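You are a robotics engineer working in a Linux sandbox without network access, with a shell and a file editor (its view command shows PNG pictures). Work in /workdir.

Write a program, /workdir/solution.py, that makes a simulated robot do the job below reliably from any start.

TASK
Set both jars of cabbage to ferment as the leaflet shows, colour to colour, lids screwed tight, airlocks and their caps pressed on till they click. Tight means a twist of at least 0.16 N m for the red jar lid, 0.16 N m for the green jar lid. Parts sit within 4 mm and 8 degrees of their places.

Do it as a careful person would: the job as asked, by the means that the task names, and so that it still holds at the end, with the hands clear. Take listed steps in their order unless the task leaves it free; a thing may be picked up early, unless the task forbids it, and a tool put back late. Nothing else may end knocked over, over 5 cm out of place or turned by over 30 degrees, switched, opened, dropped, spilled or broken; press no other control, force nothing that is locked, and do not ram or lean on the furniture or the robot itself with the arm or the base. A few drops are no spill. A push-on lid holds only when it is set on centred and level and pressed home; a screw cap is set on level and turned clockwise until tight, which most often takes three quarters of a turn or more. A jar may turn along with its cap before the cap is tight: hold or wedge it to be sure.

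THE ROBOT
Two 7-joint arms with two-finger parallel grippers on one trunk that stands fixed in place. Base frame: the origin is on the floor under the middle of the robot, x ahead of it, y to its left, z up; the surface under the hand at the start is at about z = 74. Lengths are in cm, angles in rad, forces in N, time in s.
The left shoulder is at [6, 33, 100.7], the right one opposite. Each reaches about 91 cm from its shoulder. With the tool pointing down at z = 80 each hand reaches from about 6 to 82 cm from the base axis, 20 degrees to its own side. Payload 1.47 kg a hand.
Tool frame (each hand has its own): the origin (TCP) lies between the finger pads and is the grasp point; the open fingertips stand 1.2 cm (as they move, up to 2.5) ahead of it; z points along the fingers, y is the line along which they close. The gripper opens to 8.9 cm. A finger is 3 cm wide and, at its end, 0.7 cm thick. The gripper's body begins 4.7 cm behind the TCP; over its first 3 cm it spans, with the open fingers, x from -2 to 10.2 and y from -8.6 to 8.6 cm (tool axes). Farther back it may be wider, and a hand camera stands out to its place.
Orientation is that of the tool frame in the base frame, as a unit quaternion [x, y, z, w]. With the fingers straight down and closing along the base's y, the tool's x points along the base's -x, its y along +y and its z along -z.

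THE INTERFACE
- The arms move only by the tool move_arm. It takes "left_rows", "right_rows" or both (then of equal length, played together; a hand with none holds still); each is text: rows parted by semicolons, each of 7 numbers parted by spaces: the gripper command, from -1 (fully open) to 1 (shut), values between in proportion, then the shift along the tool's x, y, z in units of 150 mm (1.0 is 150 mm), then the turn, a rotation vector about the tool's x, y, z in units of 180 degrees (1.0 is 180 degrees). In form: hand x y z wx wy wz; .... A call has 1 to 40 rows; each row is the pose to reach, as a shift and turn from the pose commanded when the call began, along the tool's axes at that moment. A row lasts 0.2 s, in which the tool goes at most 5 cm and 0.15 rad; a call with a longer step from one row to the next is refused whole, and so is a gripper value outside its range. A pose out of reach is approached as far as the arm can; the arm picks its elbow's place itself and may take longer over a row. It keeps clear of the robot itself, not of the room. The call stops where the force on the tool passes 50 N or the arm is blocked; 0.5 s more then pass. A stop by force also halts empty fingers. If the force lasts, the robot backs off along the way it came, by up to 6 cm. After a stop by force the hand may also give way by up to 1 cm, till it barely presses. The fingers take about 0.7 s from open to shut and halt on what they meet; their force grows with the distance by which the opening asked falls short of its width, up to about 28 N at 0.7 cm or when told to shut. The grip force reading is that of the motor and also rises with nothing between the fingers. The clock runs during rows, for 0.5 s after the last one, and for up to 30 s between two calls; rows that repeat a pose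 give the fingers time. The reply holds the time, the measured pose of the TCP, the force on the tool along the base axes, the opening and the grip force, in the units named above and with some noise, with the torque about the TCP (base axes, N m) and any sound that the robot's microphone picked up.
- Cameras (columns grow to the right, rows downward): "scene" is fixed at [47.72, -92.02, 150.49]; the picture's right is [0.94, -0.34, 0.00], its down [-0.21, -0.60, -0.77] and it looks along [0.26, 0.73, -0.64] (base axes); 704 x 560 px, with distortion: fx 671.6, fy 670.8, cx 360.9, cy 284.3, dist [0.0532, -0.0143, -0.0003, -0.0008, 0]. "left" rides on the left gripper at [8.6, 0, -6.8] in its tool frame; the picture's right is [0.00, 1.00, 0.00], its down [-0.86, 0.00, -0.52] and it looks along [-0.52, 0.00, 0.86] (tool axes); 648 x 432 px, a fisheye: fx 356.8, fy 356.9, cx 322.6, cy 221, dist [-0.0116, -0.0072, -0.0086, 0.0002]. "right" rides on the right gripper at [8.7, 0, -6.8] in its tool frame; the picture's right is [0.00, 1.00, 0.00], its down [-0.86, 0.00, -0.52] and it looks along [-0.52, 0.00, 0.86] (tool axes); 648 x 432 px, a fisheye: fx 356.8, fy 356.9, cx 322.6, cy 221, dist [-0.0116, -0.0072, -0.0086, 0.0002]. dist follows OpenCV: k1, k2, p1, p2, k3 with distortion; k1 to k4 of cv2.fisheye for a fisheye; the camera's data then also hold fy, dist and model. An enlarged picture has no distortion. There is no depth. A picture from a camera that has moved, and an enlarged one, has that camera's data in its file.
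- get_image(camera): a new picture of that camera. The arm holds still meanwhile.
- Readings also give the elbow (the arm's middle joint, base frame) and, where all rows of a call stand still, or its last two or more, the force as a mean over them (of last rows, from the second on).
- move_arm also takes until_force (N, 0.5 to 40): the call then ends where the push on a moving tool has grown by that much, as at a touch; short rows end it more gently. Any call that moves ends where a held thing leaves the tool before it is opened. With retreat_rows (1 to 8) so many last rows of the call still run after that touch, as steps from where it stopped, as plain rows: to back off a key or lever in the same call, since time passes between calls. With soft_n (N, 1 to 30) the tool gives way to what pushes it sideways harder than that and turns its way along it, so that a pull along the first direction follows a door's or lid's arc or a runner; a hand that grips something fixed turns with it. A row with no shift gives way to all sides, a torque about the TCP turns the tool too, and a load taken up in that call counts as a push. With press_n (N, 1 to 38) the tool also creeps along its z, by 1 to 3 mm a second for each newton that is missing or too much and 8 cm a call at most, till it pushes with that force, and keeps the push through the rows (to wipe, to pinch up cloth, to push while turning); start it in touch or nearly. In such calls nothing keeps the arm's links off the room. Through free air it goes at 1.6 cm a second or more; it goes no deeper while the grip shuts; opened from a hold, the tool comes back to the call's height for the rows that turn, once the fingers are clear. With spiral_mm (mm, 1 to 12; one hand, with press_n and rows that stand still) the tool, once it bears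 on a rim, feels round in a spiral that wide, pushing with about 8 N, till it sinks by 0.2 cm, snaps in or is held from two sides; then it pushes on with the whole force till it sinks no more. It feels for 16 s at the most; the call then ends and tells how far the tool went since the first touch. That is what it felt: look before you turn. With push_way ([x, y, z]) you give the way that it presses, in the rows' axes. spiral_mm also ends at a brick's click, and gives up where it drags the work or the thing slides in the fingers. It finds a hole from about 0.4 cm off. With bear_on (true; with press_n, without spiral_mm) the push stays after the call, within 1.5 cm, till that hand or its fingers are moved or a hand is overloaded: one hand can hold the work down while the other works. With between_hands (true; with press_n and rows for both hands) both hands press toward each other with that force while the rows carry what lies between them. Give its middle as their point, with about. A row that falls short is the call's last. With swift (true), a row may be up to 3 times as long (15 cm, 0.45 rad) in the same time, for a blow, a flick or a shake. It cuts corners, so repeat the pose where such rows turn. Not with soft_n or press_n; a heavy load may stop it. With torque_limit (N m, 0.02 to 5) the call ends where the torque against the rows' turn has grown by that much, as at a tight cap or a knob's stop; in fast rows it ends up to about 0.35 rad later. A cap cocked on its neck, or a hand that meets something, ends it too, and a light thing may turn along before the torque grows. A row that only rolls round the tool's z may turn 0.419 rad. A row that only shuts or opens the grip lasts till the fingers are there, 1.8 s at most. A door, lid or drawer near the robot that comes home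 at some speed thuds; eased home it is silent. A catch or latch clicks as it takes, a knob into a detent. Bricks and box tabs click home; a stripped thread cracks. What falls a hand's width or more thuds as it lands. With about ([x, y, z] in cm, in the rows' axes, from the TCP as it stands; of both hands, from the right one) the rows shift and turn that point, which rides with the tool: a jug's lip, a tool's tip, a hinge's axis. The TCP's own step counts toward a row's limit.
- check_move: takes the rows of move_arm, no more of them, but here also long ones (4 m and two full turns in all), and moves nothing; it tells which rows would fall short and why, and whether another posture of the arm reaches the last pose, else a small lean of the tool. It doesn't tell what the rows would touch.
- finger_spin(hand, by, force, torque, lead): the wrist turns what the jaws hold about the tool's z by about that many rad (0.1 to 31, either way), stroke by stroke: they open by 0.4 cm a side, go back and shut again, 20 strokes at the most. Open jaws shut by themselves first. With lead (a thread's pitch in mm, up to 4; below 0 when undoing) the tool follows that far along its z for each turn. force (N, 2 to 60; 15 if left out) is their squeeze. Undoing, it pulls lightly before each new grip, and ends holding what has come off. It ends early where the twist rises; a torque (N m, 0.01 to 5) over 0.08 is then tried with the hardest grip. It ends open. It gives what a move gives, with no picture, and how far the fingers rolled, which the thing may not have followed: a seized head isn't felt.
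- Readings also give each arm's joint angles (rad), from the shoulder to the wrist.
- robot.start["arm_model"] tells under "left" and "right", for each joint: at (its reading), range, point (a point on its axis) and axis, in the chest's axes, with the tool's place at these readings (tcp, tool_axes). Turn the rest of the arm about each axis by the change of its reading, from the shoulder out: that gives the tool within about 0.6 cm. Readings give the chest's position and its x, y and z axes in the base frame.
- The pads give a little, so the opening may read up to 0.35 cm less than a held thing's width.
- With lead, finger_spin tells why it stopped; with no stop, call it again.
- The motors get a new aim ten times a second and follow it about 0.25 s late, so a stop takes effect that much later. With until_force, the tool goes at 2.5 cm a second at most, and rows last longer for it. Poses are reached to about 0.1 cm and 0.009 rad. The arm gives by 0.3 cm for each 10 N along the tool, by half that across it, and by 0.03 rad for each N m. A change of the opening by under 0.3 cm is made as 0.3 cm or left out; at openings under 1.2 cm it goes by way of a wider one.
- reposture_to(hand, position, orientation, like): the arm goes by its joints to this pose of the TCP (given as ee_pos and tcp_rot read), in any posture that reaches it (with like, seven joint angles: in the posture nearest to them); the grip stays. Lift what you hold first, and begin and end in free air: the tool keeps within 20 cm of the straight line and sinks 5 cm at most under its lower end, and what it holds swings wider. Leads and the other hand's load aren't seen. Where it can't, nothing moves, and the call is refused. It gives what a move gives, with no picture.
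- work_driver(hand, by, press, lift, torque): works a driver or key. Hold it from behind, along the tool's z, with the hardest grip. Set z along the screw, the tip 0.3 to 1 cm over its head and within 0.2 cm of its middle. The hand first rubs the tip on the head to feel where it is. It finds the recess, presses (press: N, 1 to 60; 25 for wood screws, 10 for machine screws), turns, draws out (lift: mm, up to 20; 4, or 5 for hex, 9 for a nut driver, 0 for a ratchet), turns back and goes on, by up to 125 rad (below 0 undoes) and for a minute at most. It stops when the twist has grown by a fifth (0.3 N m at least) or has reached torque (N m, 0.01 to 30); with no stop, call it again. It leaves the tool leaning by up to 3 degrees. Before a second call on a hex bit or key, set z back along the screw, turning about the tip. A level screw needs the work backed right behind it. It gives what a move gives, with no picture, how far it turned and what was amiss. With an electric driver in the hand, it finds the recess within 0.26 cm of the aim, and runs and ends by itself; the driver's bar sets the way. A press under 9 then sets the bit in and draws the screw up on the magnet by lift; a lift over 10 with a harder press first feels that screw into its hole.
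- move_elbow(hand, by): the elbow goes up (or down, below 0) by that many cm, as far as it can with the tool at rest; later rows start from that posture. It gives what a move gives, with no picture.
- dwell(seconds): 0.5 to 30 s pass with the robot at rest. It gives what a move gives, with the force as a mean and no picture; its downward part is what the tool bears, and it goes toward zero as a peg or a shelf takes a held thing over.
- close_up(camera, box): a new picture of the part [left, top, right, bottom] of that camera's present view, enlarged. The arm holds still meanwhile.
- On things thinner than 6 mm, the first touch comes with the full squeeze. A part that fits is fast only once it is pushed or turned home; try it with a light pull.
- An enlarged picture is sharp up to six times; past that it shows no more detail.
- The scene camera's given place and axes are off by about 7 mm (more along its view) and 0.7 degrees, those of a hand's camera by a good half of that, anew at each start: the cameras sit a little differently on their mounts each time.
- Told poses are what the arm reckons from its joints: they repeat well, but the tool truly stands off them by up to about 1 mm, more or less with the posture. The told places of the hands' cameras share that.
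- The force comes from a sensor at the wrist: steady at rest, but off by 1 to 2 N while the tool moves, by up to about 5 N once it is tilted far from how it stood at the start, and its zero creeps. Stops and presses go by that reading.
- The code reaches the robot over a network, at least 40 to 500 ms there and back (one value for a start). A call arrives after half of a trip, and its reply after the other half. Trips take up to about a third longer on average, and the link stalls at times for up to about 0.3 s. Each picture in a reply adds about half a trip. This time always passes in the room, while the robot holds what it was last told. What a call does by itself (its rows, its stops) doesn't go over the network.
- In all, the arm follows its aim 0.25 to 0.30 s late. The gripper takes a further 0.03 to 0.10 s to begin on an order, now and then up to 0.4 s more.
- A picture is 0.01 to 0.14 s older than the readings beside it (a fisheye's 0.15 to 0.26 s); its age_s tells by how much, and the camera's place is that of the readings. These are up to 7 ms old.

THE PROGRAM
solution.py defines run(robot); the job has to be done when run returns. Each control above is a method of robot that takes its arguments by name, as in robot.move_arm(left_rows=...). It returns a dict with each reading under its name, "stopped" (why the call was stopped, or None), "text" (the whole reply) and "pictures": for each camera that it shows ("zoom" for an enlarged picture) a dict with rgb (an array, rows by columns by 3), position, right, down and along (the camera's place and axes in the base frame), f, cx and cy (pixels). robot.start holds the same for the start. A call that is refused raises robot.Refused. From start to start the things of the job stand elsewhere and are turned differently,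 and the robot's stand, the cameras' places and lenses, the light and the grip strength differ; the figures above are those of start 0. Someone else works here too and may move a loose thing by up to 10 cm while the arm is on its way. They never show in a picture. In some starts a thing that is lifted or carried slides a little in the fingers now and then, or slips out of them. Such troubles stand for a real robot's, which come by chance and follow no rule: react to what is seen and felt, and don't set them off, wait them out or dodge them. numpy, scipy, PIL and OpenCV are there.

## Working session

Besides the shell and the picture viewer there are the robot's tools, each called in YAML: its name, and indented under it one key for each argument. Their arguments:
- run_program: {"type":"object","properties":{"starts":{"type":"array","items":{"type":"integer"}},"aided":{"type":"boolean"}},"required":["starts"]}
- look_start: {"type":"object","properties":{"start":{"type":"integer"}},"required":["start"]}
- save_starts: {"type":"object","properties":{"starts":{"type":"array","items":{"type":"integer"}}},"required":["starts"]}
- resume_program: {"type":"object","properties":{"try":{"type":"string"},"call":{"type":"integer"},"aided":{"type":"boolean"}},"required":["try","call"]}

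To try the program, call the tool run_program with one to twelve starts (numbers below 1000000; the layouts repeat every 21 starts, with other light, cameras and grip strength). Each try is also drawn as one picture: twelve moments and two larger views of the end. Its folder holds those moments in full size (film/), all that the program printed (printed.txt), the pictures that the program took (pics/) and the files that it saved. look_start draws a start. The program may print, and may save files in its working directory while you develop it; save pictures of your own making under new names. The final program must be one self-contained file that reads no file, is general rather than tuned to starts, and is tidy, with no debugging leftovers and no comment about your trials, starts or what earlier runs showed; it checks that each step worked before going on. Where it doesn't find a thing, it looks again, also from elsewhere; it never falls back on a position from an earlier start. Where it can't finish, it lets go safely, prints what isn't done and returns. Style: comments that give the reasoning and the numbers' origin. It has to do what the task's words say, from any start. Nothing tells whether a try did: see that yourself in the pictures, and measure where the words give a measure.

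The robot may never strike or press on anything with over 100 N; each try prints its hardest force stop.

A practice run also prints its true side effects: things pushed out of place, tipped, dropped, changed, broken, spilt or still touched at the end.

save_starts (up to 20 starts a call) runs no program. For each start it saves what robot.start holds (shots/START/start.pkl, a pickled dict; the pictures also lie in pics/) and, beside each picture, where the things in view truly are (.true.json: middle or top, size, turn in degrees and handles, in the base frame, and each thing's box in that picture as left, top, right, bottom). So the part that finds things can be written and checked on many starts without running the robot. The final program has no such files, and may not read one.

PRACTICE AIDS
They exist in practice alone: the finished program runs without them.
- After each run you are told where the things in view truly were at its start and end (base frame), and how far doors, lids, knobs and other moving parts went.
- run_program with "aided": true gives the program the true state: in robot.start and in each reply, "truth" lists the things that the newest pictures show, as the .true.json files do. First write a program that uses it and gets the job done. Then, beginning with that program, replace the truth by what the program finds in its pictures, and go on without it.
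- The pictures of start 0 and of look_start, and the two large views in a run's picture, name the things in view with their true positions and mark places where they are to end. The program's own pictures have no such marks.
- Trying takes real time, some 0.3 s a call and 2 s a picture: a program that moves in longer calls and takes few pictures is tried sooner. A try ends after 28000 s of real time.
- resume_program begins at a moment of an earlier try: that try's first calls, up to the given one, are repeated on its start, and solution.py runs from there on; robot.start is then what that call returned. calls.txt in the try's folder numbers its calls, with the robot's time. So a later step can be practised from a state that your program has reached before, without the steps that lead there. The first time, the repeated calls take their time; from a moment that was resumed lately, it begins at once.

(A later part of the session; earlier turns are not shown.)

```bash
cd /workdir; wc -l src/*.py dev/*; cat dev/build.sh; cat dev/sum.sh
```

```text
   206 src/a_geometry.py
    55 src/b_calibrate.py
   105 src/c_shapes.py
   173 src/d_vision.py
   141 src/e_search.py
    97 src/f_world.py
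   193 src/g_plan.py
   266 src/h_hand.py
   101 src/i_eyes.py
   326 src/j_job.py
     2 dev/all.sh
     4 dev/build.sh
    55 dev/collect.py
    17 dev/det.py
    20 dev/det2.py
    38 dev/dims.py
    12 dev/ed.py
    36 dev/exp1.py
    30 dev/exp2.py
    37 dev/exp3.py
    27 dev/exp_base.py
    10 dev/kin0.py
    69 dev/lib.py
    12 dev/mont.py
    34 dev/plan.py
   114 dev/probe.py
     9 dev/show.py
    19 dev/stats.py
     3 dev/sum.sh
  2211 total
# usage: build.sh [final] | build.sh 'STOP=("lid","red")' 'RESUME=("/workdir/runs/X/states.pkl",N)'
cd /workdir
if [ "$1" = final ]; then cat src/*.py > solution.py; else (cat src/*.py; echo; echo "STOP=RESUME=None;MAXSET=6"; for a in "$@"; do echo "$a"; done; cat dev/probe.py) > solution.py; fi
python3 -c "import ast;ast.parse(open('solution.py').read())"
# usage: sum.sh RUNPREFIX : the noteworthy lines of each try
cd /workdir
for d in $(ls -d runs/$1_* | sort -V); do echo "## $d $(tail -1 $d/log.txt)"; grep -E "SETBACK|STOCK|ASIDE|LOOKOVER|NOT SIT|Error|GAVE|final False|PLAN.*None|thud|crack|passed its|blocked|INJECT" $d/log.txt | sed -E 's/ F .* w / w /' | cut -c1-${2:-120}; awk '/==== STEP/{if(n>1)printf "%s:%d probes; ",s,n; s=$5" "$6;n=0} /un=[37]( |$)/{n++} END{if(n>1)printf "%s:%d probes",s,n; print ""}' $d/log.txt | grep .; done
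```

```bash
cd /workdir; cat src/a_geometry.py src/b_calibrate.py src/c_shapes.py
```

```text
import time
from collections import Counter, namedtuple
from contextlib import contextmanager
from itertools import product

import cv2
import numpy as np
from scipy import ndimage
from scipy.optimize import least_squares
from scipy.spatial.transform import Rotation

TABLE = 74.0
SIDE = {"left": 1, "right": -1}
UP = np.array([0.0, 0.0, 1.0])


# ---------------------------------------------------------------- geometry

def unit(v):
    v = np.asarray(v, float)
    return v / np.maximum(np.linalg.norm(v, axis=-1, keepdims=True), 1e-12)


def pose(rot=np.eye(3), at=(0, 0, 0)):
    """4 x 4 pose; both arguments may be stacks."""
    rot, at = np.asarray(rot, float), np.asarray(at, float)
    out = np.zeros(np.broadcast_shapes(rot.shape[:-2], at.shape[:-1]) + (4, 4))
    out[..., :3, :3], out[..., :3, 3], out[..., 3, 3] = rot, at, 1
    return out


def turn(axis, angle):
    """Pose(s) turned about axis 0, 1 or 2."""
    angle = np.asarray(angle, float)
    i, j = (axis + 1) % 3, (axis + 2) % 3
    out = np.tile(np.eye(4), angle.shape + (1, 1))
    out[..., i, i] = out[..., j, j] = np.cos(angle)
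    out[..., j, i], out[..., i, j] = np.sin(angle), -np.sin(angle)
    return out


def inverse(T):
    rot = np.swapaxes(T[..., :3, :3], -1, -2)
    return pose(rot, -(rot @ T[..., :3, 3:])[..., 0])


def shifted(T, by):
    return pose(T[..., :3, :3], T[..., :3, 3] + by)


def apply(T, points):
    """Points (n x 3) carried by pose(s) T."""
    return np.asarray(points, float) @ np.swapaxes(T[..., :3, :3], -1, -2) + T[..., None, :3, 3]


def nudge(v):
    """Pose from a shift and a rotation vector."""
    return pose(Rotation.from_rotvec(v[3:]).as_matrix(), v[:3])


def offset(A, B):
    """Shift and rotation vector that lead from pose A to pose B, in A's axes."""
    D = inverse(A) @ B
    return np.r_[D[:3, 3], Rotation.from_matrix(D[:3, :3]).as_rotvec()]


def frame(z, x_hint, at=(0, 0, 0)):
    """Pose(s) with the given z axis and the x axis nearest to x_hint."""
    z = unit(z)
    y = unit(np.cross(z, x_hint))
    return pose(np.stack([np.cross(y, z), y, np.broadcast_to(z, y.shape)], -1), at)


def angle_between(a, b):
    return np.arccos(np.clip(np.sum(unit(a) * unit(b), -1), -1, 1))


class Arm:
    """Kinematics of one arm with its third joint at zero.

    That keeps the elbow straight above the line from shoulder to wrist, so it
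    never swings out toward whatever stands beside the robot. The link lengths
    are those of robot.start["arm_model"] with all joints turned to zero.
    """
    UPPER = np.array([5.25, 0, 29.3])
    FORE = np.array([-7.75, 0, 34.25])
    HAND = np.array([-7.6, 0, 24.7])
    FLIP = turn(2, np.pi)
    STRETCH = 64.7   # shoulder to wrist; the straight arm measures 64.9

    def __init__(self, hand, start):
        self.shoulder = np.add(start["arm_model"][hand]["point"][0], start["chest position"])
        self.signs = np.where(np.arange(7) % 2, 1, -SIDE[hand])

    def forward(self, q):
        """Tool pose(s), elbow and wrist for joint angles q."""
        q = np.asarray(q) * self.signs
        elbow = (pose(at=self.shoulder) @ turn(2, q[..., 0]) @ turn(1, q[..., 1])
                 @ turn(2, q[..., 2]) @ pose(at=self.UPPER))
        wrist = elbow @ turn(1, q[..., 3]) @ pose(at=self.FORE)
        tool = (wrist @ turn(2, q[..., 4]) @ turn(1, q[..., 5]) @ pose(at=self.HAND)
                @ turn(2, q[..., 6]) @ self.FLIP)
        return tool, elbow[..., :3, 3], wrist[..., :3, 3]

    def carry_wrist(self, T, roll):
        """For tool poses T and a roll of the last joint: heading, lift and elbow angle, the
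        wrist's distance, and how far the wrist's hinge is from being square to the forearm."""
        upper, fore = np.linalg.norm(self.UPPER), np.linalg.norm(self.FORE)
        upper_lean, fore_lean = (np.arctan2(v[0], v[2]) for v in (self.UPPER, self.FORE))
        x, y, z, at = np.moveaxis(T[..., :3, :], (-1, -2), (0, 1))
        cos, sin = np.cos(roll), np.sin(roll)
        wrist = at - self.HAND[2] * z + self.HAND[0] * (x * cos - y * sin)
        hinge = x * sin + y * cos
        span = np.linalg.norm(wrist, axis=0)
        bend = np.arccos(np.clip((span**2 - upper**2 - fore**2) / (2 * upper * fore), -1, 1))
        heading = np.arctan2(wrist[1], wrist[0])
        lift = (np.arccos(wrist[2] / span) - upper_lean
                - np.arctan2(fore * np.sin(bend), upper + fore * np.cos(bend)))
        elbow = bend + upper_lean - fore_lean
        skew = (np.sin(lift + elbow) * (hinge[0] * np.cos(heading) + hinge[1] * np.sin(heading))
                + np.cos(lift + elbow) * hinge[2])
        return heading, lift, elbow, span, skew

    def solve(self, T):
        """Joint angles for tool pose(s) T, and a strain: 0 at ease, inf out of reach."""
        shape, T = T.shape[:-2], shifted(T, -self.shoulder).reshape(-1, 4, 4)
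        # The wrist lies beside the tool's axis, so the roll has to be found by trial:
        # a coarse scan for the skew's zeros, then the rule of false position.
        rolls = np.linspace(-2.85, 2.85, 13)
        skew = self.carry_wrist(T[:, None], rolls)[-1]
        which, k = np.nonzero((skew[:, :-1] > 0) != (skew[:, 1:] > 0))
        a, roll, at_a, at_roll = rolls[k], rolls[k + 1], skew[which, k], skew[which, k + 1]
        for _ in range(6):
            new = roll - at_roll * (roll - a) / (at_roll - at_a + 1e-15)
            heading, lift, elbow, span, skew = self.carry_wrist(T[which], new)
            crossed = (skew > 0) != (at_roll > 0)
            a, at_a = np.where(crossed, roll, a), np.where(crossed, at_roll, at_a / 2)
            roll, at_roll = new, skew
        M = turn(1, -lift - elbow) @ turn(2, -heading) @ T[which] @ self.FLIP @ turn(2, -roll)
        twist, nod = np.arctan2(-M[:, 0, 1], M[:, 1, 1]), np.arctan2(-M[:, 2, 0], M[:, 2, 2])
        q = np.stack([heading, lift, 0 * lift, elbow, twist, nod, roll], -1) * self.signs
        # Well inside the joints' ranges, with the whole arm ahead of the trunk.
        fine = ((span < self.STRETCH) & (np.abs(skew) < 0.005) & (lift > -0.6) & (elbow < 2.75)
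                & (q[:, 0] > -0.7) & (q[:, 0] < 1.05) & (nod > -1.3) & (nod < 2.45)
                & (np.abs(twist) < np.where(nod > 0.5, 2.2, 1.3)))
        strain = (np.maximum(span - 62.5, 0) ** 2 * 0.2 + np.clip(0.6 - nod, 0, 0.6) * 2
                  + np.maximum(nod - 2.1, 0) * 2 + np.maximum(np.abs(roll) - 1.9, 0)
                  + np.maximum(np.abs(twist) - 1.0, 0) + 0.03 * np.abs(roll))
        postures, strains = np.zeros((len(T), 7)), np.full(len(T), np.inf)
        order = np.flatnonzero(fine)[np.argsort(strain[fine])]
        solved, first = np.unique(which[order], return_index=True)
        postures[solved], strains[solved] = q[order[first]], strain[order[first]]
        return postures.reshape(*shape, 7), strains.reshape(shape)


class View:
    """A picture with its camera: pose T (x right, y down, z along) and lens."""

    def __init__(self, picture, camera, carrier=None):
        self.camera, self.rgb = camera, picture["rgb"]
        self.gain = np.ones(3) / 255
        self.hidden = np.zeros(self.rgb.shape[:2], np.uint8)
        self.T = frame(picture["along"], picture["right"], picture["position"])
        self.carrier = self.T if carrier is None else carrier   # the tool that the camera rides on
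        self.mount = inverse(self.carrier) @ self.T
        self.f = np.array([picture["f"], picture.get("fy", picture["f"])])
        self.centre = np.array([picture["cx"], picture["cy"]]) - 0.5   # told from the corner
        self.fisheye = picture.get("model") == "fisheye"
        self.dist = np.array(picture.get("dist", np.zeros(5)), float)
        self.size = np.array(self.rgb.shape[1::-1])

    def correct(self, error):
        """Take the camera's mounting error (a pose in its carrier's frame) into account."""
        self.T = self.carrier @ error @ self.mount
        return self

    def bend(self, local):
        """Pixels of points given in the camera's own axes."""
        k = self.dist
        if self.fisheye:
            r = np.maximum(np.hypot(local[..., 0], local[..., 1]), 1e-9)
            a = np.minimum(np.arctan2(r, local[..., 2]), 1.35)   # beyond the corners
            b = a * a
            scale = a * (1 + b * (k[0] + b * (k[1] + b * (k[2] + b * k[3])))) / r
        else:
            depth = np.maximum(local[..., 2], 1e-3)
            b = np.minimum((local[..., 0] ** 2 + local[..., 1] ** 2) / depth**2, 1)
            scale = (1 + b * (k[0] + b * k[1])) / depth   # the tangential terms stay under a pixel
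        return local[..., :2] * scale[..., None] * self.f + self.centre

    def project(self, points):
        return self.bend((np.asarray(points) - self.T[:3, 3]) @ self.T[:3, :3])

    def local_rays(self, pixels):
        K = np.array([[self.f[0], 0, self.centre[0]], [0, self.f[1], self.centre[1]], [0, 0, 1]])
        undistort = cv2.fisheye.undistortPoints if self.fisheye else cv2.undistortPoints
        flat = undistort(np.array(pixels, float).reshape(-1, 1, 2), K, self.dist)[:, 0]
        return unit(np.c_[flat, np.ones(len(flat))])

    def on_level(self, pixels, z):
        """Where the pixels' rays meet the level z."""
        rays = self.local_rays(pixels) @ self.T[:3, :3].T
        return self.T[:3, 3] + rays * ((z - self.T[2, 3]) / np.minimum(rays[:, 2:], -1e-3))

    def shows(self, pixels, margin=0):
        return np.all((pixels >= margin) & (pixels <= self.size - 1 - margin), -1)


# ------------------------------------------------------------- calibration

def calibrate(views):
    """Mounting error of each camera, from features that two pictures share.

    The errors are chosen so that the two rays to a feature meet. Rolling the wrist
    between pictures reveals the sideways error; the height comes from the features
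    that lie on the table top.
    """
    sift = cv2.SIFT_create(1500, contrastThreshold=0.01, enable_precise_upscale=True)
    matcher = cv2.BFMatcher()
    features, pairs = [], []
    for view in views:
        keys, codes = sift.detectAndCompute(cv2.cvtColor(view.rgb, cv2.COLOR_RGB2GRAY), None)
        features.append((view.local_rays(cv2.KeyPoint_convert(keys)), codes))
    for i, (rays, codes) in enumerate(features):
        for j, (other_rays, other_codes) in enumerate(features[:i]):
            pairs += [(i, j, *rays[a.queryIdx], *other_rays[a.trainIdx])
                      for a, b in matcher.knnMatch(codes, other_codes, 2)
                      if a.distance < 0.8 * b.distance]
    pairs = np.array(pairs)
    first, second = pairs[:, :2].astype(int).T
    places = {view.camera: pose(at=view.mount[:3, 3]) for view in views}

    def errors(x):
        return {camera: place @ nudge(v) @ inverse(place)
                for (camera, place), v in zip(places.items(), x.reshape(-1, 6))}

    def meeting(x):
        error = errors(x)
        T = np.array([view.correct(error[view.camera]).T for view in views])
        a = (T[first, :3, :3] @ pairs[:, 2:5, None])[..., 0]
        b = (T[second, :3, :3] @ pairs[:, 5:8, None])[..., 0]
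        base, normal = T[second, :3, 3] - T[first, :3, 3], np.cross(a, b)
        spread = np.linalg.norm(normal, axis=1) + 1e-9
        far = np.sum(np.cross(base, b) * normal, 1) / spread**2
        return np.sum(base * normal, 1) / spread, T[first, 2, 3] + far * a[:, 2] - TABLE, spread

    x = np.zeros(6 * len(places))
    expected = np.tile([0.5] * 3 + [0.008] * 3, len(places))
    for gate in (3.0, 0.8, 0.35, 0.25):
        gap, height, spread = meeting(x)
        matched = (np.abs(gap) < gate) & (height > -3) & (height < 28)
        on_table = matched & (np.abs(height) < 0.7) & (spread > 0.3) & (gate < 0.5)

        def residuals(x):
            gap, height, _ = meeting(x)
            r = np.r_[gap[matched], (height * spread)[on_table] * 2] * 4 / gate
            return np.r_[np.sign(r) * np.sqrt(np.log1p(r * r)) * gate * 2, x / expected]

        x = least_squares(residuals, x, x_scale=expected).x
    meeting(x)
    return errors(x)


# ------------------------------------------------------------------ shapes

class Piece:
    """A convex piece: a rectangle of half sides `flats`, grown by a radius at each height.

    `colour` is what the cameras look for ("own": the colour of the set; None: clear glass
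    or plain wood). A piece that `faces` some way shows from that side only.
    """

    def __init__(self, colour, profile, flats=(0, 0), at=(0, 0, 0), lean=0.0, faces=None):
        self.colour, self.flats, self.faces = colour, np.array(flats, float), faces
        self.place = pose(at=at) @ turn(0, lean)
        radii, heights = np.array(profile, float).T
        self.radius, self.low, self.high = radii.max(), heights.min(), heights.max()
        around = (np.arange(48) + 0.5) * np.pi / 24
        ring = np.c_[np.cos(around), np.sin(around)]
        self.points = apply(self.place, np.unique(np.vstack(
            [np.c_[np.sign(ring) * flats + r * ring, np.full(48, z)] for r, z in profile]), axis=0))
        self.solid = min(self.high - self.low, self.radius + self.flats.min()) > 0   # else a print
        self.within = inverse(self.place)

    def distance(self, points):
        x, y, z = apply(self.within, points).T
        x, y = np.abs(x) - self.flats[0], np.abs(y) - self.flats[1]
        return corner(corner(x, y) - self.radius, np.maximum(z - self.high, self.low - z))


def corner(a, b):
    """Signed distance from a corner, given those from its two sides."""
    return np.hypot(np.maximum(a, 0), np.maximum(b, 0)) + np.minimum(np.maximum(a, b), 0)


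# The set's parts as measured in enlarged pictures, in cm. Each has its origin in the
# middle of its foot and its z axis up when it is in use.
POCKET = 6.2   # from the stand's middle, red at -x
BOARD = 1.6   # a board's thickness
SHAPES = {
    "jar": [Piece("cabbage", [(1.04, 0.6), (1.04, 10.1)], (1.67, 1.67)),
            Piece("cabbage", [(1.04, 10.1)], (1.67, 1.67), faces=UP),
            Piece(None, [(1.7, 0), (1.7, 11.0)], (1.3, 1.3)),
            Piece(None, [(2.65, 11.0), (2.65, 13.7)])]
           + [Piece(colour, [(0, low), (0, high)], (1.9, 0), (0, 3 * s, 0), faces=(0, s, 0))
              for colour, low, high in (("paper", 4.5, 7.0), ("own", 7.0, 7.5)) for s in (1, -1)],
    "weight": [Piece("grey", [(2.09, 0), (2.19, 0.1), (2.19, 1.06), (2.09, 1.16)]),
               Piece("grey", [(0.1, 1.16), (0.1, 3.0), (0.01, 3.1)], (1.15, 0.26), faces=UP)],
    "lid": [Piece("own", [(2.98, 0.02), (2.98, 1.72), (2.88, 1.82)]),
            Piece("dark", [(0.95, 1.8), (0.95, 2.52), (0.85, 2.62)], faces=UP)],
    "airlock": [Piece("own", [(0.78, 1.1), (1.6, 1.7), (1.58, 7.08)]),
                Piece("own", [(0.29, 0), (0.42, 0.2), (0.42, 1.1)], faces=-UP)],
    "float": [Piece("grey", [(1.085, 0.03), (1.085, 3.77), (0.1, 3.9)])],
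    "dome": [Piece("grey", [(1.085, 3.7), (1.085, 3.77), (0.1, 3.9)])],   # what shows of a float in place
    "cap": [Piece("own", [(1.9, 0), (1.91, 1.3), (0.1, 1.44)])],
    "stand": [Piece(colour, [(0.7, 3.2)], at=(x, y, 0), faces=UP)
              for colour, x in (("red", -POCKET), ("green", POCKET)) for y in (-4.4, 4.4)]
             + [Piece(None, [(1.0, 0), (1.0, 3.2)], (11.5, 4.5))],
    "board": [Piece("board", [(1.5, 0), (1.5, BOARD)], (11.25, 13.5))],
    "leaflet": [Piece("paper", [(0, 0.8)], (21, 5), (0, 5, 0), faces=-UP),   # the table that it hides
                Piece("paper", [(0.1, 0), (0.1, 30.5)], (20.9, 0), lean=-np.pi / 6),
                Piece(None, [(0.1, 0), (0.1, 12)], (20.9, 5), (0, 14, 0))],
}
CABBAGE = {"red": "purple", "green": "pale"}


class Thing:
    """Something on the table, of a kind in SHAPES, at the pose T."""

    def __init__(self, kind, colour=None, T=None):
        self.kind, self.colour, self.T = kind, colour, T
        self.pieces = SHAPES[kind]
        self.solids = [piece for piece in self.pieces if piece.solid]
        names = {"own": colour, "cabbage": CABBAGE.get(colour)}
        self.marks = [(piece, names.get(piece.colour, piece.colour))
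                      for piece in self.pieces if piece.colour]
        self.points = np.vstack([piece.points for piece in self.solids])
        self.middle = (self.points.min(0) + self.points.max(0)) / 2
        self.pivot = pose(at=(self.pieces[0].points.min(0) + self.pieces[0].points.max(0)) / 2)
        self.radius = np.linalg.norm(self.points - self.middle, axis=1).max()

    def __str__(self):
        return f"{self.colour} {self.kind}" if self.colour else self.kind

    @property
    def centre(self):
        return apply(self.T, [self.middle])[0]

    def distance(self, points):
        local = apply(inverse(self.T), points)
        return np.min([piece.distance(local) for piece in self.solids], axis=0)


def tip_ahead(opening):
    """How far the fingertips stand ahead of the TCP; they swing on links of 5.5 cm."""
    return np.sqrt(5.5**2 - (opening / 2 - 0.9) ** 2) - 3.0


def finger_blocks(opening):
    """Corners of the pads and of the thicker parts behind them, in the tool frame."""
    tip, inner = tip_ahead(opening), opening / 2
    profiles = ((1.5, [(0, 0), (0.65, 0), (0, -4.5), (0.65, -4.5)]),
                (0.8, [(0, -1.4), (1.3, -1.4), (0, -5.5), (1.3, -5.5)]),
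                (0.9, [(1.0, -3.8), (2.0, -4.2), (4.6, -7.5), (0.5, -8.0)]))
    return [np.array([(x, s * (inner + y), tip + z) for y, z in profile for x in (-half, half)])
            for half, profile in profiles for s in (1, -1)]
```

```bash
cd /workdir; cat src/d_vision.py src/e_search.py
```

```text
# ------------------------------------------------------------------ vision

# Hue ramps in degrees (none, full, full, none) once the table's colour is balanced.
HUES = {"purple": (-80, -60, -14, -3), "red": (-14, -7, 11, 19), "wood": (14, 21, 39, 45),
        "pale": (41, 49, 72, 90), "green": (70, 92, 152, 168)}
TABLE_TINT = np.array([1.38, 1.0, 0.535])   # red, green and blue of the table in neutral light


def likeness(rgb, colours):
    """How much each pixel (floats, 0 to 1) looks like each of the colours."""
    hue, saturation, value = cv2.split(cv2.cvtColor(rgb, cv2.COLOR_RGB2HSV))
    hue = np.where(hue > 240, hue - 360, hue)

    def ramp(x, none, full):
        return np.clip((x - none) / (full - none), 0, 1)

    def like(colour):
        if colour == "dark":
            return ramp(value, 0.45, 0.32) * ramp(saturation, 0.45, 0.3)
        if colour == "paper":
            return ramp(saturation, 0.34, 0.2) * ramp(value, 0.2, 0.3)
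        if colour == "grey":   # cooler than the glare on wood
            return like("paper") * ramp(rgb[..., 2] / (rgb[..., 0] + 1e-3), 0.7, 0.9)
        if colour == "other":
            return 1 - like("wood")
        if colour == "board":   # pinker than the table
            return like("wood") * ramp(rgb[..., 2] / (rgb[..., 1] + 1e-3), 0.55, 0.69)
        a, b, c, d = HUES[colour]
        return (np.minimum(ramp(hue, a, b), ramp(hue, d, c))
                * ramp(saturation, 0.12, 0.22) * ramp(value, 0.06, 0.12))

    return np.stack([like(colour) for colour in colours], -1)


def colours_at(view, pixels):
    pixels = np.float32(pixels)
    return np.float32(cv2.remap(view.rgb, pixels, None, cv2.INTER_LINEAR) * view.gain)


def white_balance(views):
    """Gains that give the table, which fills most of these pictures, its usual colour."""
    spots = np.stack(np.meshgrid(np.arange(46.0, 90), np.arange(-62.0, 50), [TABLE]), -1)[:, :, 0]
    samples = []
    for view in views:
        pixels = view.project(spots)
        x, y = pixels[view.shows(pixels)].astype(int).T
        samples.append(view.rgb[y, x] + 1.0)
    samples = np.vstack(samples)
    ratios = samples / samples[:, 1:2]
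    ratios = ratios[ratios[:, 2] < np.percentile(ratios[:, 2], 40)]   # neither boards nor glare
    return TABLE_TINT / np.median(ratios, 0) / 255


def cover(view, blocks):
    """Marks the parts of the picture that these convex sets of points hide."""
    for block in blocks:
        pixels = view.project((block[:, None] + block[::1 + len(block) // 8]).reshape(-1, 3) / 2)
        hull = cv2.convexHull(np.int32(np.clip(pixels, -5000, 5000)))
        cv2.fillConvexPoly(view.hidden, hull, 1)
        per_cm = view.f[0] / max(np.linalg.norm(block[0] - view.T[:3, 3]), 12)
        cv2.polylines(view.hidden, [hull], True, 1, 1 + int(0.4 * per_cm))


def in_sight(view, pixels):
    x, y = np.clip(pixels, 0, view.size - 1).astype(int).T
    return view.shows(pixels, 2) & (view.hidden[y, x].T == 0)


def outline(thing, T, view):
    """Points on the thing's outline as the view sees it, with outward normals and colours."""
    eye = (view.T[:3, 3] - T[:3, 3]) @ T[:3, :3]
    axes = T[:3, :3].T @ view.T[:3, :3]

    def flat(points):
        local = (points - eye) @ axes
        return np.float32(local[:, :2] / np.maximum(local[:, 2:], 0.1))

    rims = []
    for index, (piece, _) in enumerate(thing.marks):
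        in_front = piece.faces is not None and unit(eye - piece.points[0]) @ piece.faces > 0.3
        if in_front or piece.solid:
            hull = cv2.convexHull(flat(piece.points), returnPoints=False)[:, 0]
            rims.append((index, in_front, piece.points[np.r_[hull, hull[0]]]))
    out = []
    for index, in_front, rim in rims:
        along = np.r_[0, np.cumsum(np.linalg.norm(np.diff(flat(rim), axis=0), axis=1))]
        count = int(4 + 9 * np.sqrt(along[-1] * np.linalg.norm(eye - rim[0])))
        stops = np.interp((np.arange(count) + 0.5) / count * along[-1], along, np.arange(len(rim)))
        edge = np.minimum(stops.astype(int), len(rim) - 2)
        tangent = rim[edge + 1] - rim[edge]
        points = rim[edge] + tangent * (stops - edge)[:, None]
        inner = np.zeros(count, bool)   # behind another piece
        for other, _, other_rim in rims:
            if other != index and not in_front and thing.marks[other][0].solid:
                corners = flat(other_rim)
                side = unit(np.diff(corners, axis=0)) @ [[0, -1], [1, 0]]
                inner |= np.all(flat(points) @ side.T < np.sum(corners[:-1] * side, 1) + 0.002, 1)
        out.append(np.c_[points, tangent, np.full(count, index), inner])
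    out = np.vstack(out + [np.zeros((0, 8))])
    normals = unit(np.cross(out[:, 3:6], out[:, :3] - eye)) @ T[:3, :3].T
    points = apply(T, out[:, :3])
    keep = in_sight(view, view.project(points)) & (out[:, 7] == 0)
    return points[keep], normals[keep], out[keep, 6].astype(int)


def find_edges(thing, T, view, reach):
    """Looks across the outline, `reach` cm each way, for the step from the thing's colour.

    Gives the outline's points and normals, how far out the edge lies, and how clear it is.
    """
    points, normals, marks = outline(thing, T, view)
    if len(points) == 0:
        return points, normals, np.zeros(0), np.zeros(0)
    pixel = np.linalg.norm(points[0] - view.T[:3, 3]) / view.f[0]
    step = max(reach / 8, 0.6 * pixel)
    across = points[:, None] + normals[:, None] * (np.arange(-11, 12) * step)[:, None]
    rgb = colours_at(view, view.project(across))
    names = sorted({colour for _, colour in thing.marks})
    rows = np.arange(len(points))
    like = likeness(rgb, names)[rows, :, np.array([names.index(c) for _, c in thing.marks])[marks]]
    like = (like[:, :-2] + like[:, 1:-1] + like[:, 2:]) / 3
    inside, outside = like[:, :-4], like[:, 4:]
    change = np.linalg.norm(rgb[:, 4:-2] - rgb[:, 2:-4], axis=-1)
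    merit = np.sqrt(change) * (inside + 0.05) * (1.2 - outside) * (1 - (np.arange(-8, 9) / 14) ** 2)
    best = 1 + np.argmax(merit[:, 1:-1], 1)
    before, at, after = (change[rows, best + k] for k in (-1, 0, 1))
    fraction = np.clip((after - before) / np.maximum(2 * (2 * at - before - after), 1e-3), -1, 1)
    clear = inside[rows, best] * np.maximum(1 - outside[rows, best], np.minimum(3 * at, 0.5))
    return points, normals, (best - 8 + fraction) * step, clear


def fit(thing, T, views, reaches, spread=(3, 3, 3, 1, 1, 1), axes=np.eye(3)):
    """Moves the pose T till the thing's outline lies on the pictures' edges.

    `spread` tells how far T may be off (cm and rad, along the given axes). Gives the pose
    and, for each point of the outline, how well the pictures bear it out (0 to 1).
    """
    first = pivot = T @ thing.pivot
    into = np.kron(np.eye(2), T[:3, :3].T @ axes)
    pull = into / np.square(spread) @ into.T
    for reach in reaches:
        normal, right = pull.copy(), pull @ offset(pivot, first)
        agreed = []
        for view in views:
            points, normals, gaps, clear = find_edges(thing, T, view, reach)
            if len(gaps) < 8:
                continue
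            noise = 0.03 + 0.7 * np.linalg.norm(pivot[:3, 3] - view.T[:3, 3]) / view.f[0]
            normals = normals @ T[:3, :3]
            J = np.c_[normals, np.cross((points - pivot[:3, 3]) @ T[:3, :3], normals)]
            # Each picture may be shifted as a whole by what is left of its camera's error.
            shift, play = np.zeros(3), 0.2 if view.camera == "scene" else 0.06
            for _ in range(3):
                left = gaps - normals @ shift
                weights = clear / (1 + (left / (noise + reach / 4)) ** 2) ** 2 / noise**2
                A, b = J.T * weights @ J, J.T * weights @ gaps
                share = np.linalg.inv(A[:3, :3] + np.eye(3) / play**2)
                shift = share @ b[:3]
            normal += A - A[:, :3] @ share @ A[:3]
            right += b - A[:, :3] @ shift
            agreed.append(clear * np.exp(-(left / (noise + 0.06)) ** 2 / 2 - shift @ shift / 0.5))
        if not agreed:
            return T, np.zeros(1)
        pivot = pivot @ nudge(np.linalg.solve(normal + np.diag([1, 1, 1, 30, 30, 30]), right))
        T = pivot @ inverse(thing.pivot)
    return T, np.concatenate(agreed)


def merit(agreed):
    """A sum, not a mean: a pose that accounts for a further mark beats one that hides it."""
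    return np.sum(agreed - 0.25)


# ------------------------------------------------------------------ search

def headings(count, span=np.pi, lying=False):
    return list(turn(2, np.linspace(0, span, count, endpoint=False)) @ turn(0, np.pi / 2 * lying))


CELL = 0.5
GRID = np.stack(np.meshgrid(np.arange(34, 108, CELL), np.arange(-90, 76, CELL), [TABLE],
                            indexing="ij"), -1)[:, :, 0]   # the table, as far as the hands reach
FIXTURES = ("stand", "board", "leaflet")   # these always stand flat on the table
# The ways in which a thing may rest, each with the headings that are worth telling apart.
RESTING = {"stand": [headings(60, 2 * np.pi)], "board": [headings(18)],
           "leaflet": [headings(24, -np.pi)],   # it faces the robot
           "jar": [headings(3, np.pi / 2), headings(12, lying=True)],
           "airlock": [headings(1), headings(12, lying=True)],
           "float": [headings(1), headings(6, lying=True)],
           "lid": [headings(1)], "cap": [headings(1)], "weight": [headings(1)]}
SLIDING = (9, 9, 1e-3, 1e-4, 1e-4, 1)   # the spread of a pose that stays flat on its support
# Turns that change a part's outline so little that a fit may stop short of them.
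LEANS = [turn(axis, angle) for axis in (0, 1) for angle in (-0.55, 0.55)]
OVER = turn(0, np.pi)
OVER_STRIPE = pose(at=(0, 0, 3.8)) @ OVER   # end for end about the stripe on a jar's label
ALIKE = {"jar": [R @ S for R in headings(4) for S in (np.eye(4), OVER, OVER_STRIPE)],
         "airlock": [OVER], "float": [], "lid": LEANS + [OVER], "cap": LEANS,
         "weight": [R @ S for R in LEANS + [np.eye(4)] for S in headings(4)]}


class Votes:
    """Maps of levels over the table: the share of the pictures that show a colour there."""
    COLOURS = ("red", "green", "purple", "pale", "grey", "paper", "board", "other")

    def __init__(self, views):
        self.views, self.levels = views, {}

    def share(self, colour, height):
        level = round(height / 0.8)
        if level not in self.levels:
            total, seen = 0, 0
            for view in self.views:
                pixels = view.project(GRID + UP * level * 0.8)
                shown = np.float32(in_sight(view, pixels))[..., None]
                total = total + likeness(colours_at(view, pixels), self.COLOURS) * shown
                seen = seen + shown
            self.levels[level] = total / np.maximum(seen, 2)
        return self.levels[level][..., self.COLOURS.index(colour)]

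    def guesses(self, thing, turns, support, allowed, count):
        """The likeliest poses on a support: the thing's colour within it, and none all round."""
        marks = [m for m in thing.marks if m[0].high == thing.marks[0][0].high]
        anchor = np.mean([piece.points.min(0) + piece.points.max(0) for piece, _ in marks], 0) / 2
        reach = np.arange(-int(thing.radius / CELL) - 6, int(thing.radius / CELL) + 7) * CELL
        patch = np.stack(np.meshgrid(reach, reach, [0], indexing="ij"), -1).reshape(-1, 3)
        poses, scores = [], []
        for R in turns:
            R = R @ pose(at=-anchor)
            height = support - apply(R, thing.points)[:, 2].min()
            matches = []
            for colour in {colour for _, colour in marks}:
                local = apply(inverse(R), patch)
                gap = np.min([piece.distance(local) for piece, c in marks if c == colour], 0)
                inside, around = gap < 0.01, (gap > 0.8) & (gap < 2.6)
                if thing.kind == "leaflet":   # it hides the table behind it as well
                    around &= local[:, 1] < 2
                kernel = (inside / inside.sum() - 2 * around / around.sum()).reshape(len(reach), -1)
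                matches.append(cv2.filter2D(self.share(colour, height) ** 2, -1, kernel))
            poses.append(shifted(R, UP * height))
            scores.append(np.min(matches, 0))
        best, score = np.argmax(scores, 0), np.max(scores, 0) * allowed
        found = []
        while len(found) < count and score.max() > 0.05:
            cell = np.unravel_index(np.argmax(score), score.shape)
            found.append(shifted(poses[best[cell]], GRID[cell]))
            score[np.linalg.norm(GRID - GRID[cell], axis=-1) < 1 + thing.radius * 0.7] = 0
        return found

    def search(self, thing, allowed, supports=(0, BOARD)):
        """The best pose for the thing in the allowed cells, and its score."""
        rough, trials = [], []
        for turns, support in product(RESTING[thing.kind], (0,) if thing.kind in FIXTURES else supports):
            for rank, T in enumerate(self.guesses(thing, turns, support, allowed, 14)):
                views = best_views(self.views, (T @ thing.pivot)[:3, 3])
                agreed = fit(thing, T, views, (1.2, 0.8, 0.5, 0.3))[1]
                rough.append((agreed.mean() + (rank == 0), T, views))
        for _, T, views in sorted(rough, key=lambda guess: -guess[0])[:10]:
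            T, score = settle(thing, T, views)
            cell = np.round(((T @ thing.pivot)[:2, 3] - GRID[0, 0, :2]) / CELL).astype(int)
            if allowed[tuple(np.clip(cell, 0, np.subtract(allowed.shape, 1)))]:
                trials.append((T, score))
        return max(trials, key=lambda trial: trial[1], default=(None, 0))


def resting_poses(thing, T):
    """Poses near T in which the thing stands or lies flat on the table or on a board."""
    x, z, centre = T[:3, 0], T[:3, 2], (T @ thing.pivot)[:3, 3]
    if abs(z[2]) > 0.9:
        flat = frame(z * UP, x, centre)
    elif abs(z[2]) < 0.25:
        level = unit(np.cross(UP, z))
        roll = np.round(np.arctan2(x[2], x @ level) / (np.pi / 4)) * np.pi / 4   # face or bevel
        flat = frame(z * (1 - UP), level * np.cos(roll) + UP * np.sin(roll), centre)
    else:
        return []
    flat = flat @ inverse(thing.pivot)
    lowest = apply(flat, thing.points)[:, 2].min()
    return [shifted(flat, UP * (top - lowest)) for top in (TABLE, TABLE + BOARD)
            if abs(top - lowest) < 1.1]


def settle(thing, T, views):
    """The best fit near the pose T, other ways round included, and its score."""
    if thing.kind in FIXTURES:
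        flat = frame(UP, T[:3, 0], [*T[:2, 3], TABLE])
        T, agreed = fit(thing, flat, views, (2, 1.5, 1, 0.6, 0.4, 0.3), SLIDING)
        return T, agreed.mean()
    T, agreed = fit(thing, T, views, (1.5, 1.0, 0.7, 0.4, 0.2))
    for _ in range(2):
        trials = [(T, agreed)] + [fit(thing, T @ thing.pivot @ R @ inverse(thing.pivot), views,
                                      (0.9, 0.6, 0.3, 0.2)) for R in ALIKE[thing.kind]]
        T, agreed = fit(thing, max(trials, key=lambda trial: merit(trial[1]))[0], views, (0.3, 0.2))
        if merit(agreed) < max(merit(trials[0][1]) + 2, 0):
            break
    # A flat pose has fewer ways to be wrong, so it wins if it fits nearly as well.
    for flat in resting_poses(thing, T):
        trial = fit(thing, flat, views, (0.6, 0.4, 0.2, 0.2), SLIDING)
        if merit(trial[1]) > (0.7 if thing.kind == "jar" and flat[2, 2] > 0.9 else 0.88) * merit(agreed):
            T, agreed = trial
    if thing.kind not in ("jar", "weight") and abs(T[2, 2]) < 0.9999:
        T = frame(T[:3, 2], np.cross(UP, T[:3, 2]), T[:3, 3])   # round: keep its x axis level
    return T, agreed.mean()


def best_views(views, point, count=5):
    """The views that show the point largest."""
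    showing = [v for v in views if in_sight(v, v.project([point]))[0]
               and v.shows(v.project(point), 12)]
    return sorted(showing, key=lambda v: np.linalg.norm(point - v.T[:3, 3]) / v.f[0])[:count]


SURE = dict(stand=0.4, jar=0.33, weight=0.4, lid=0.45, airlock=0.45, float=0.45, cap=0.45)
```

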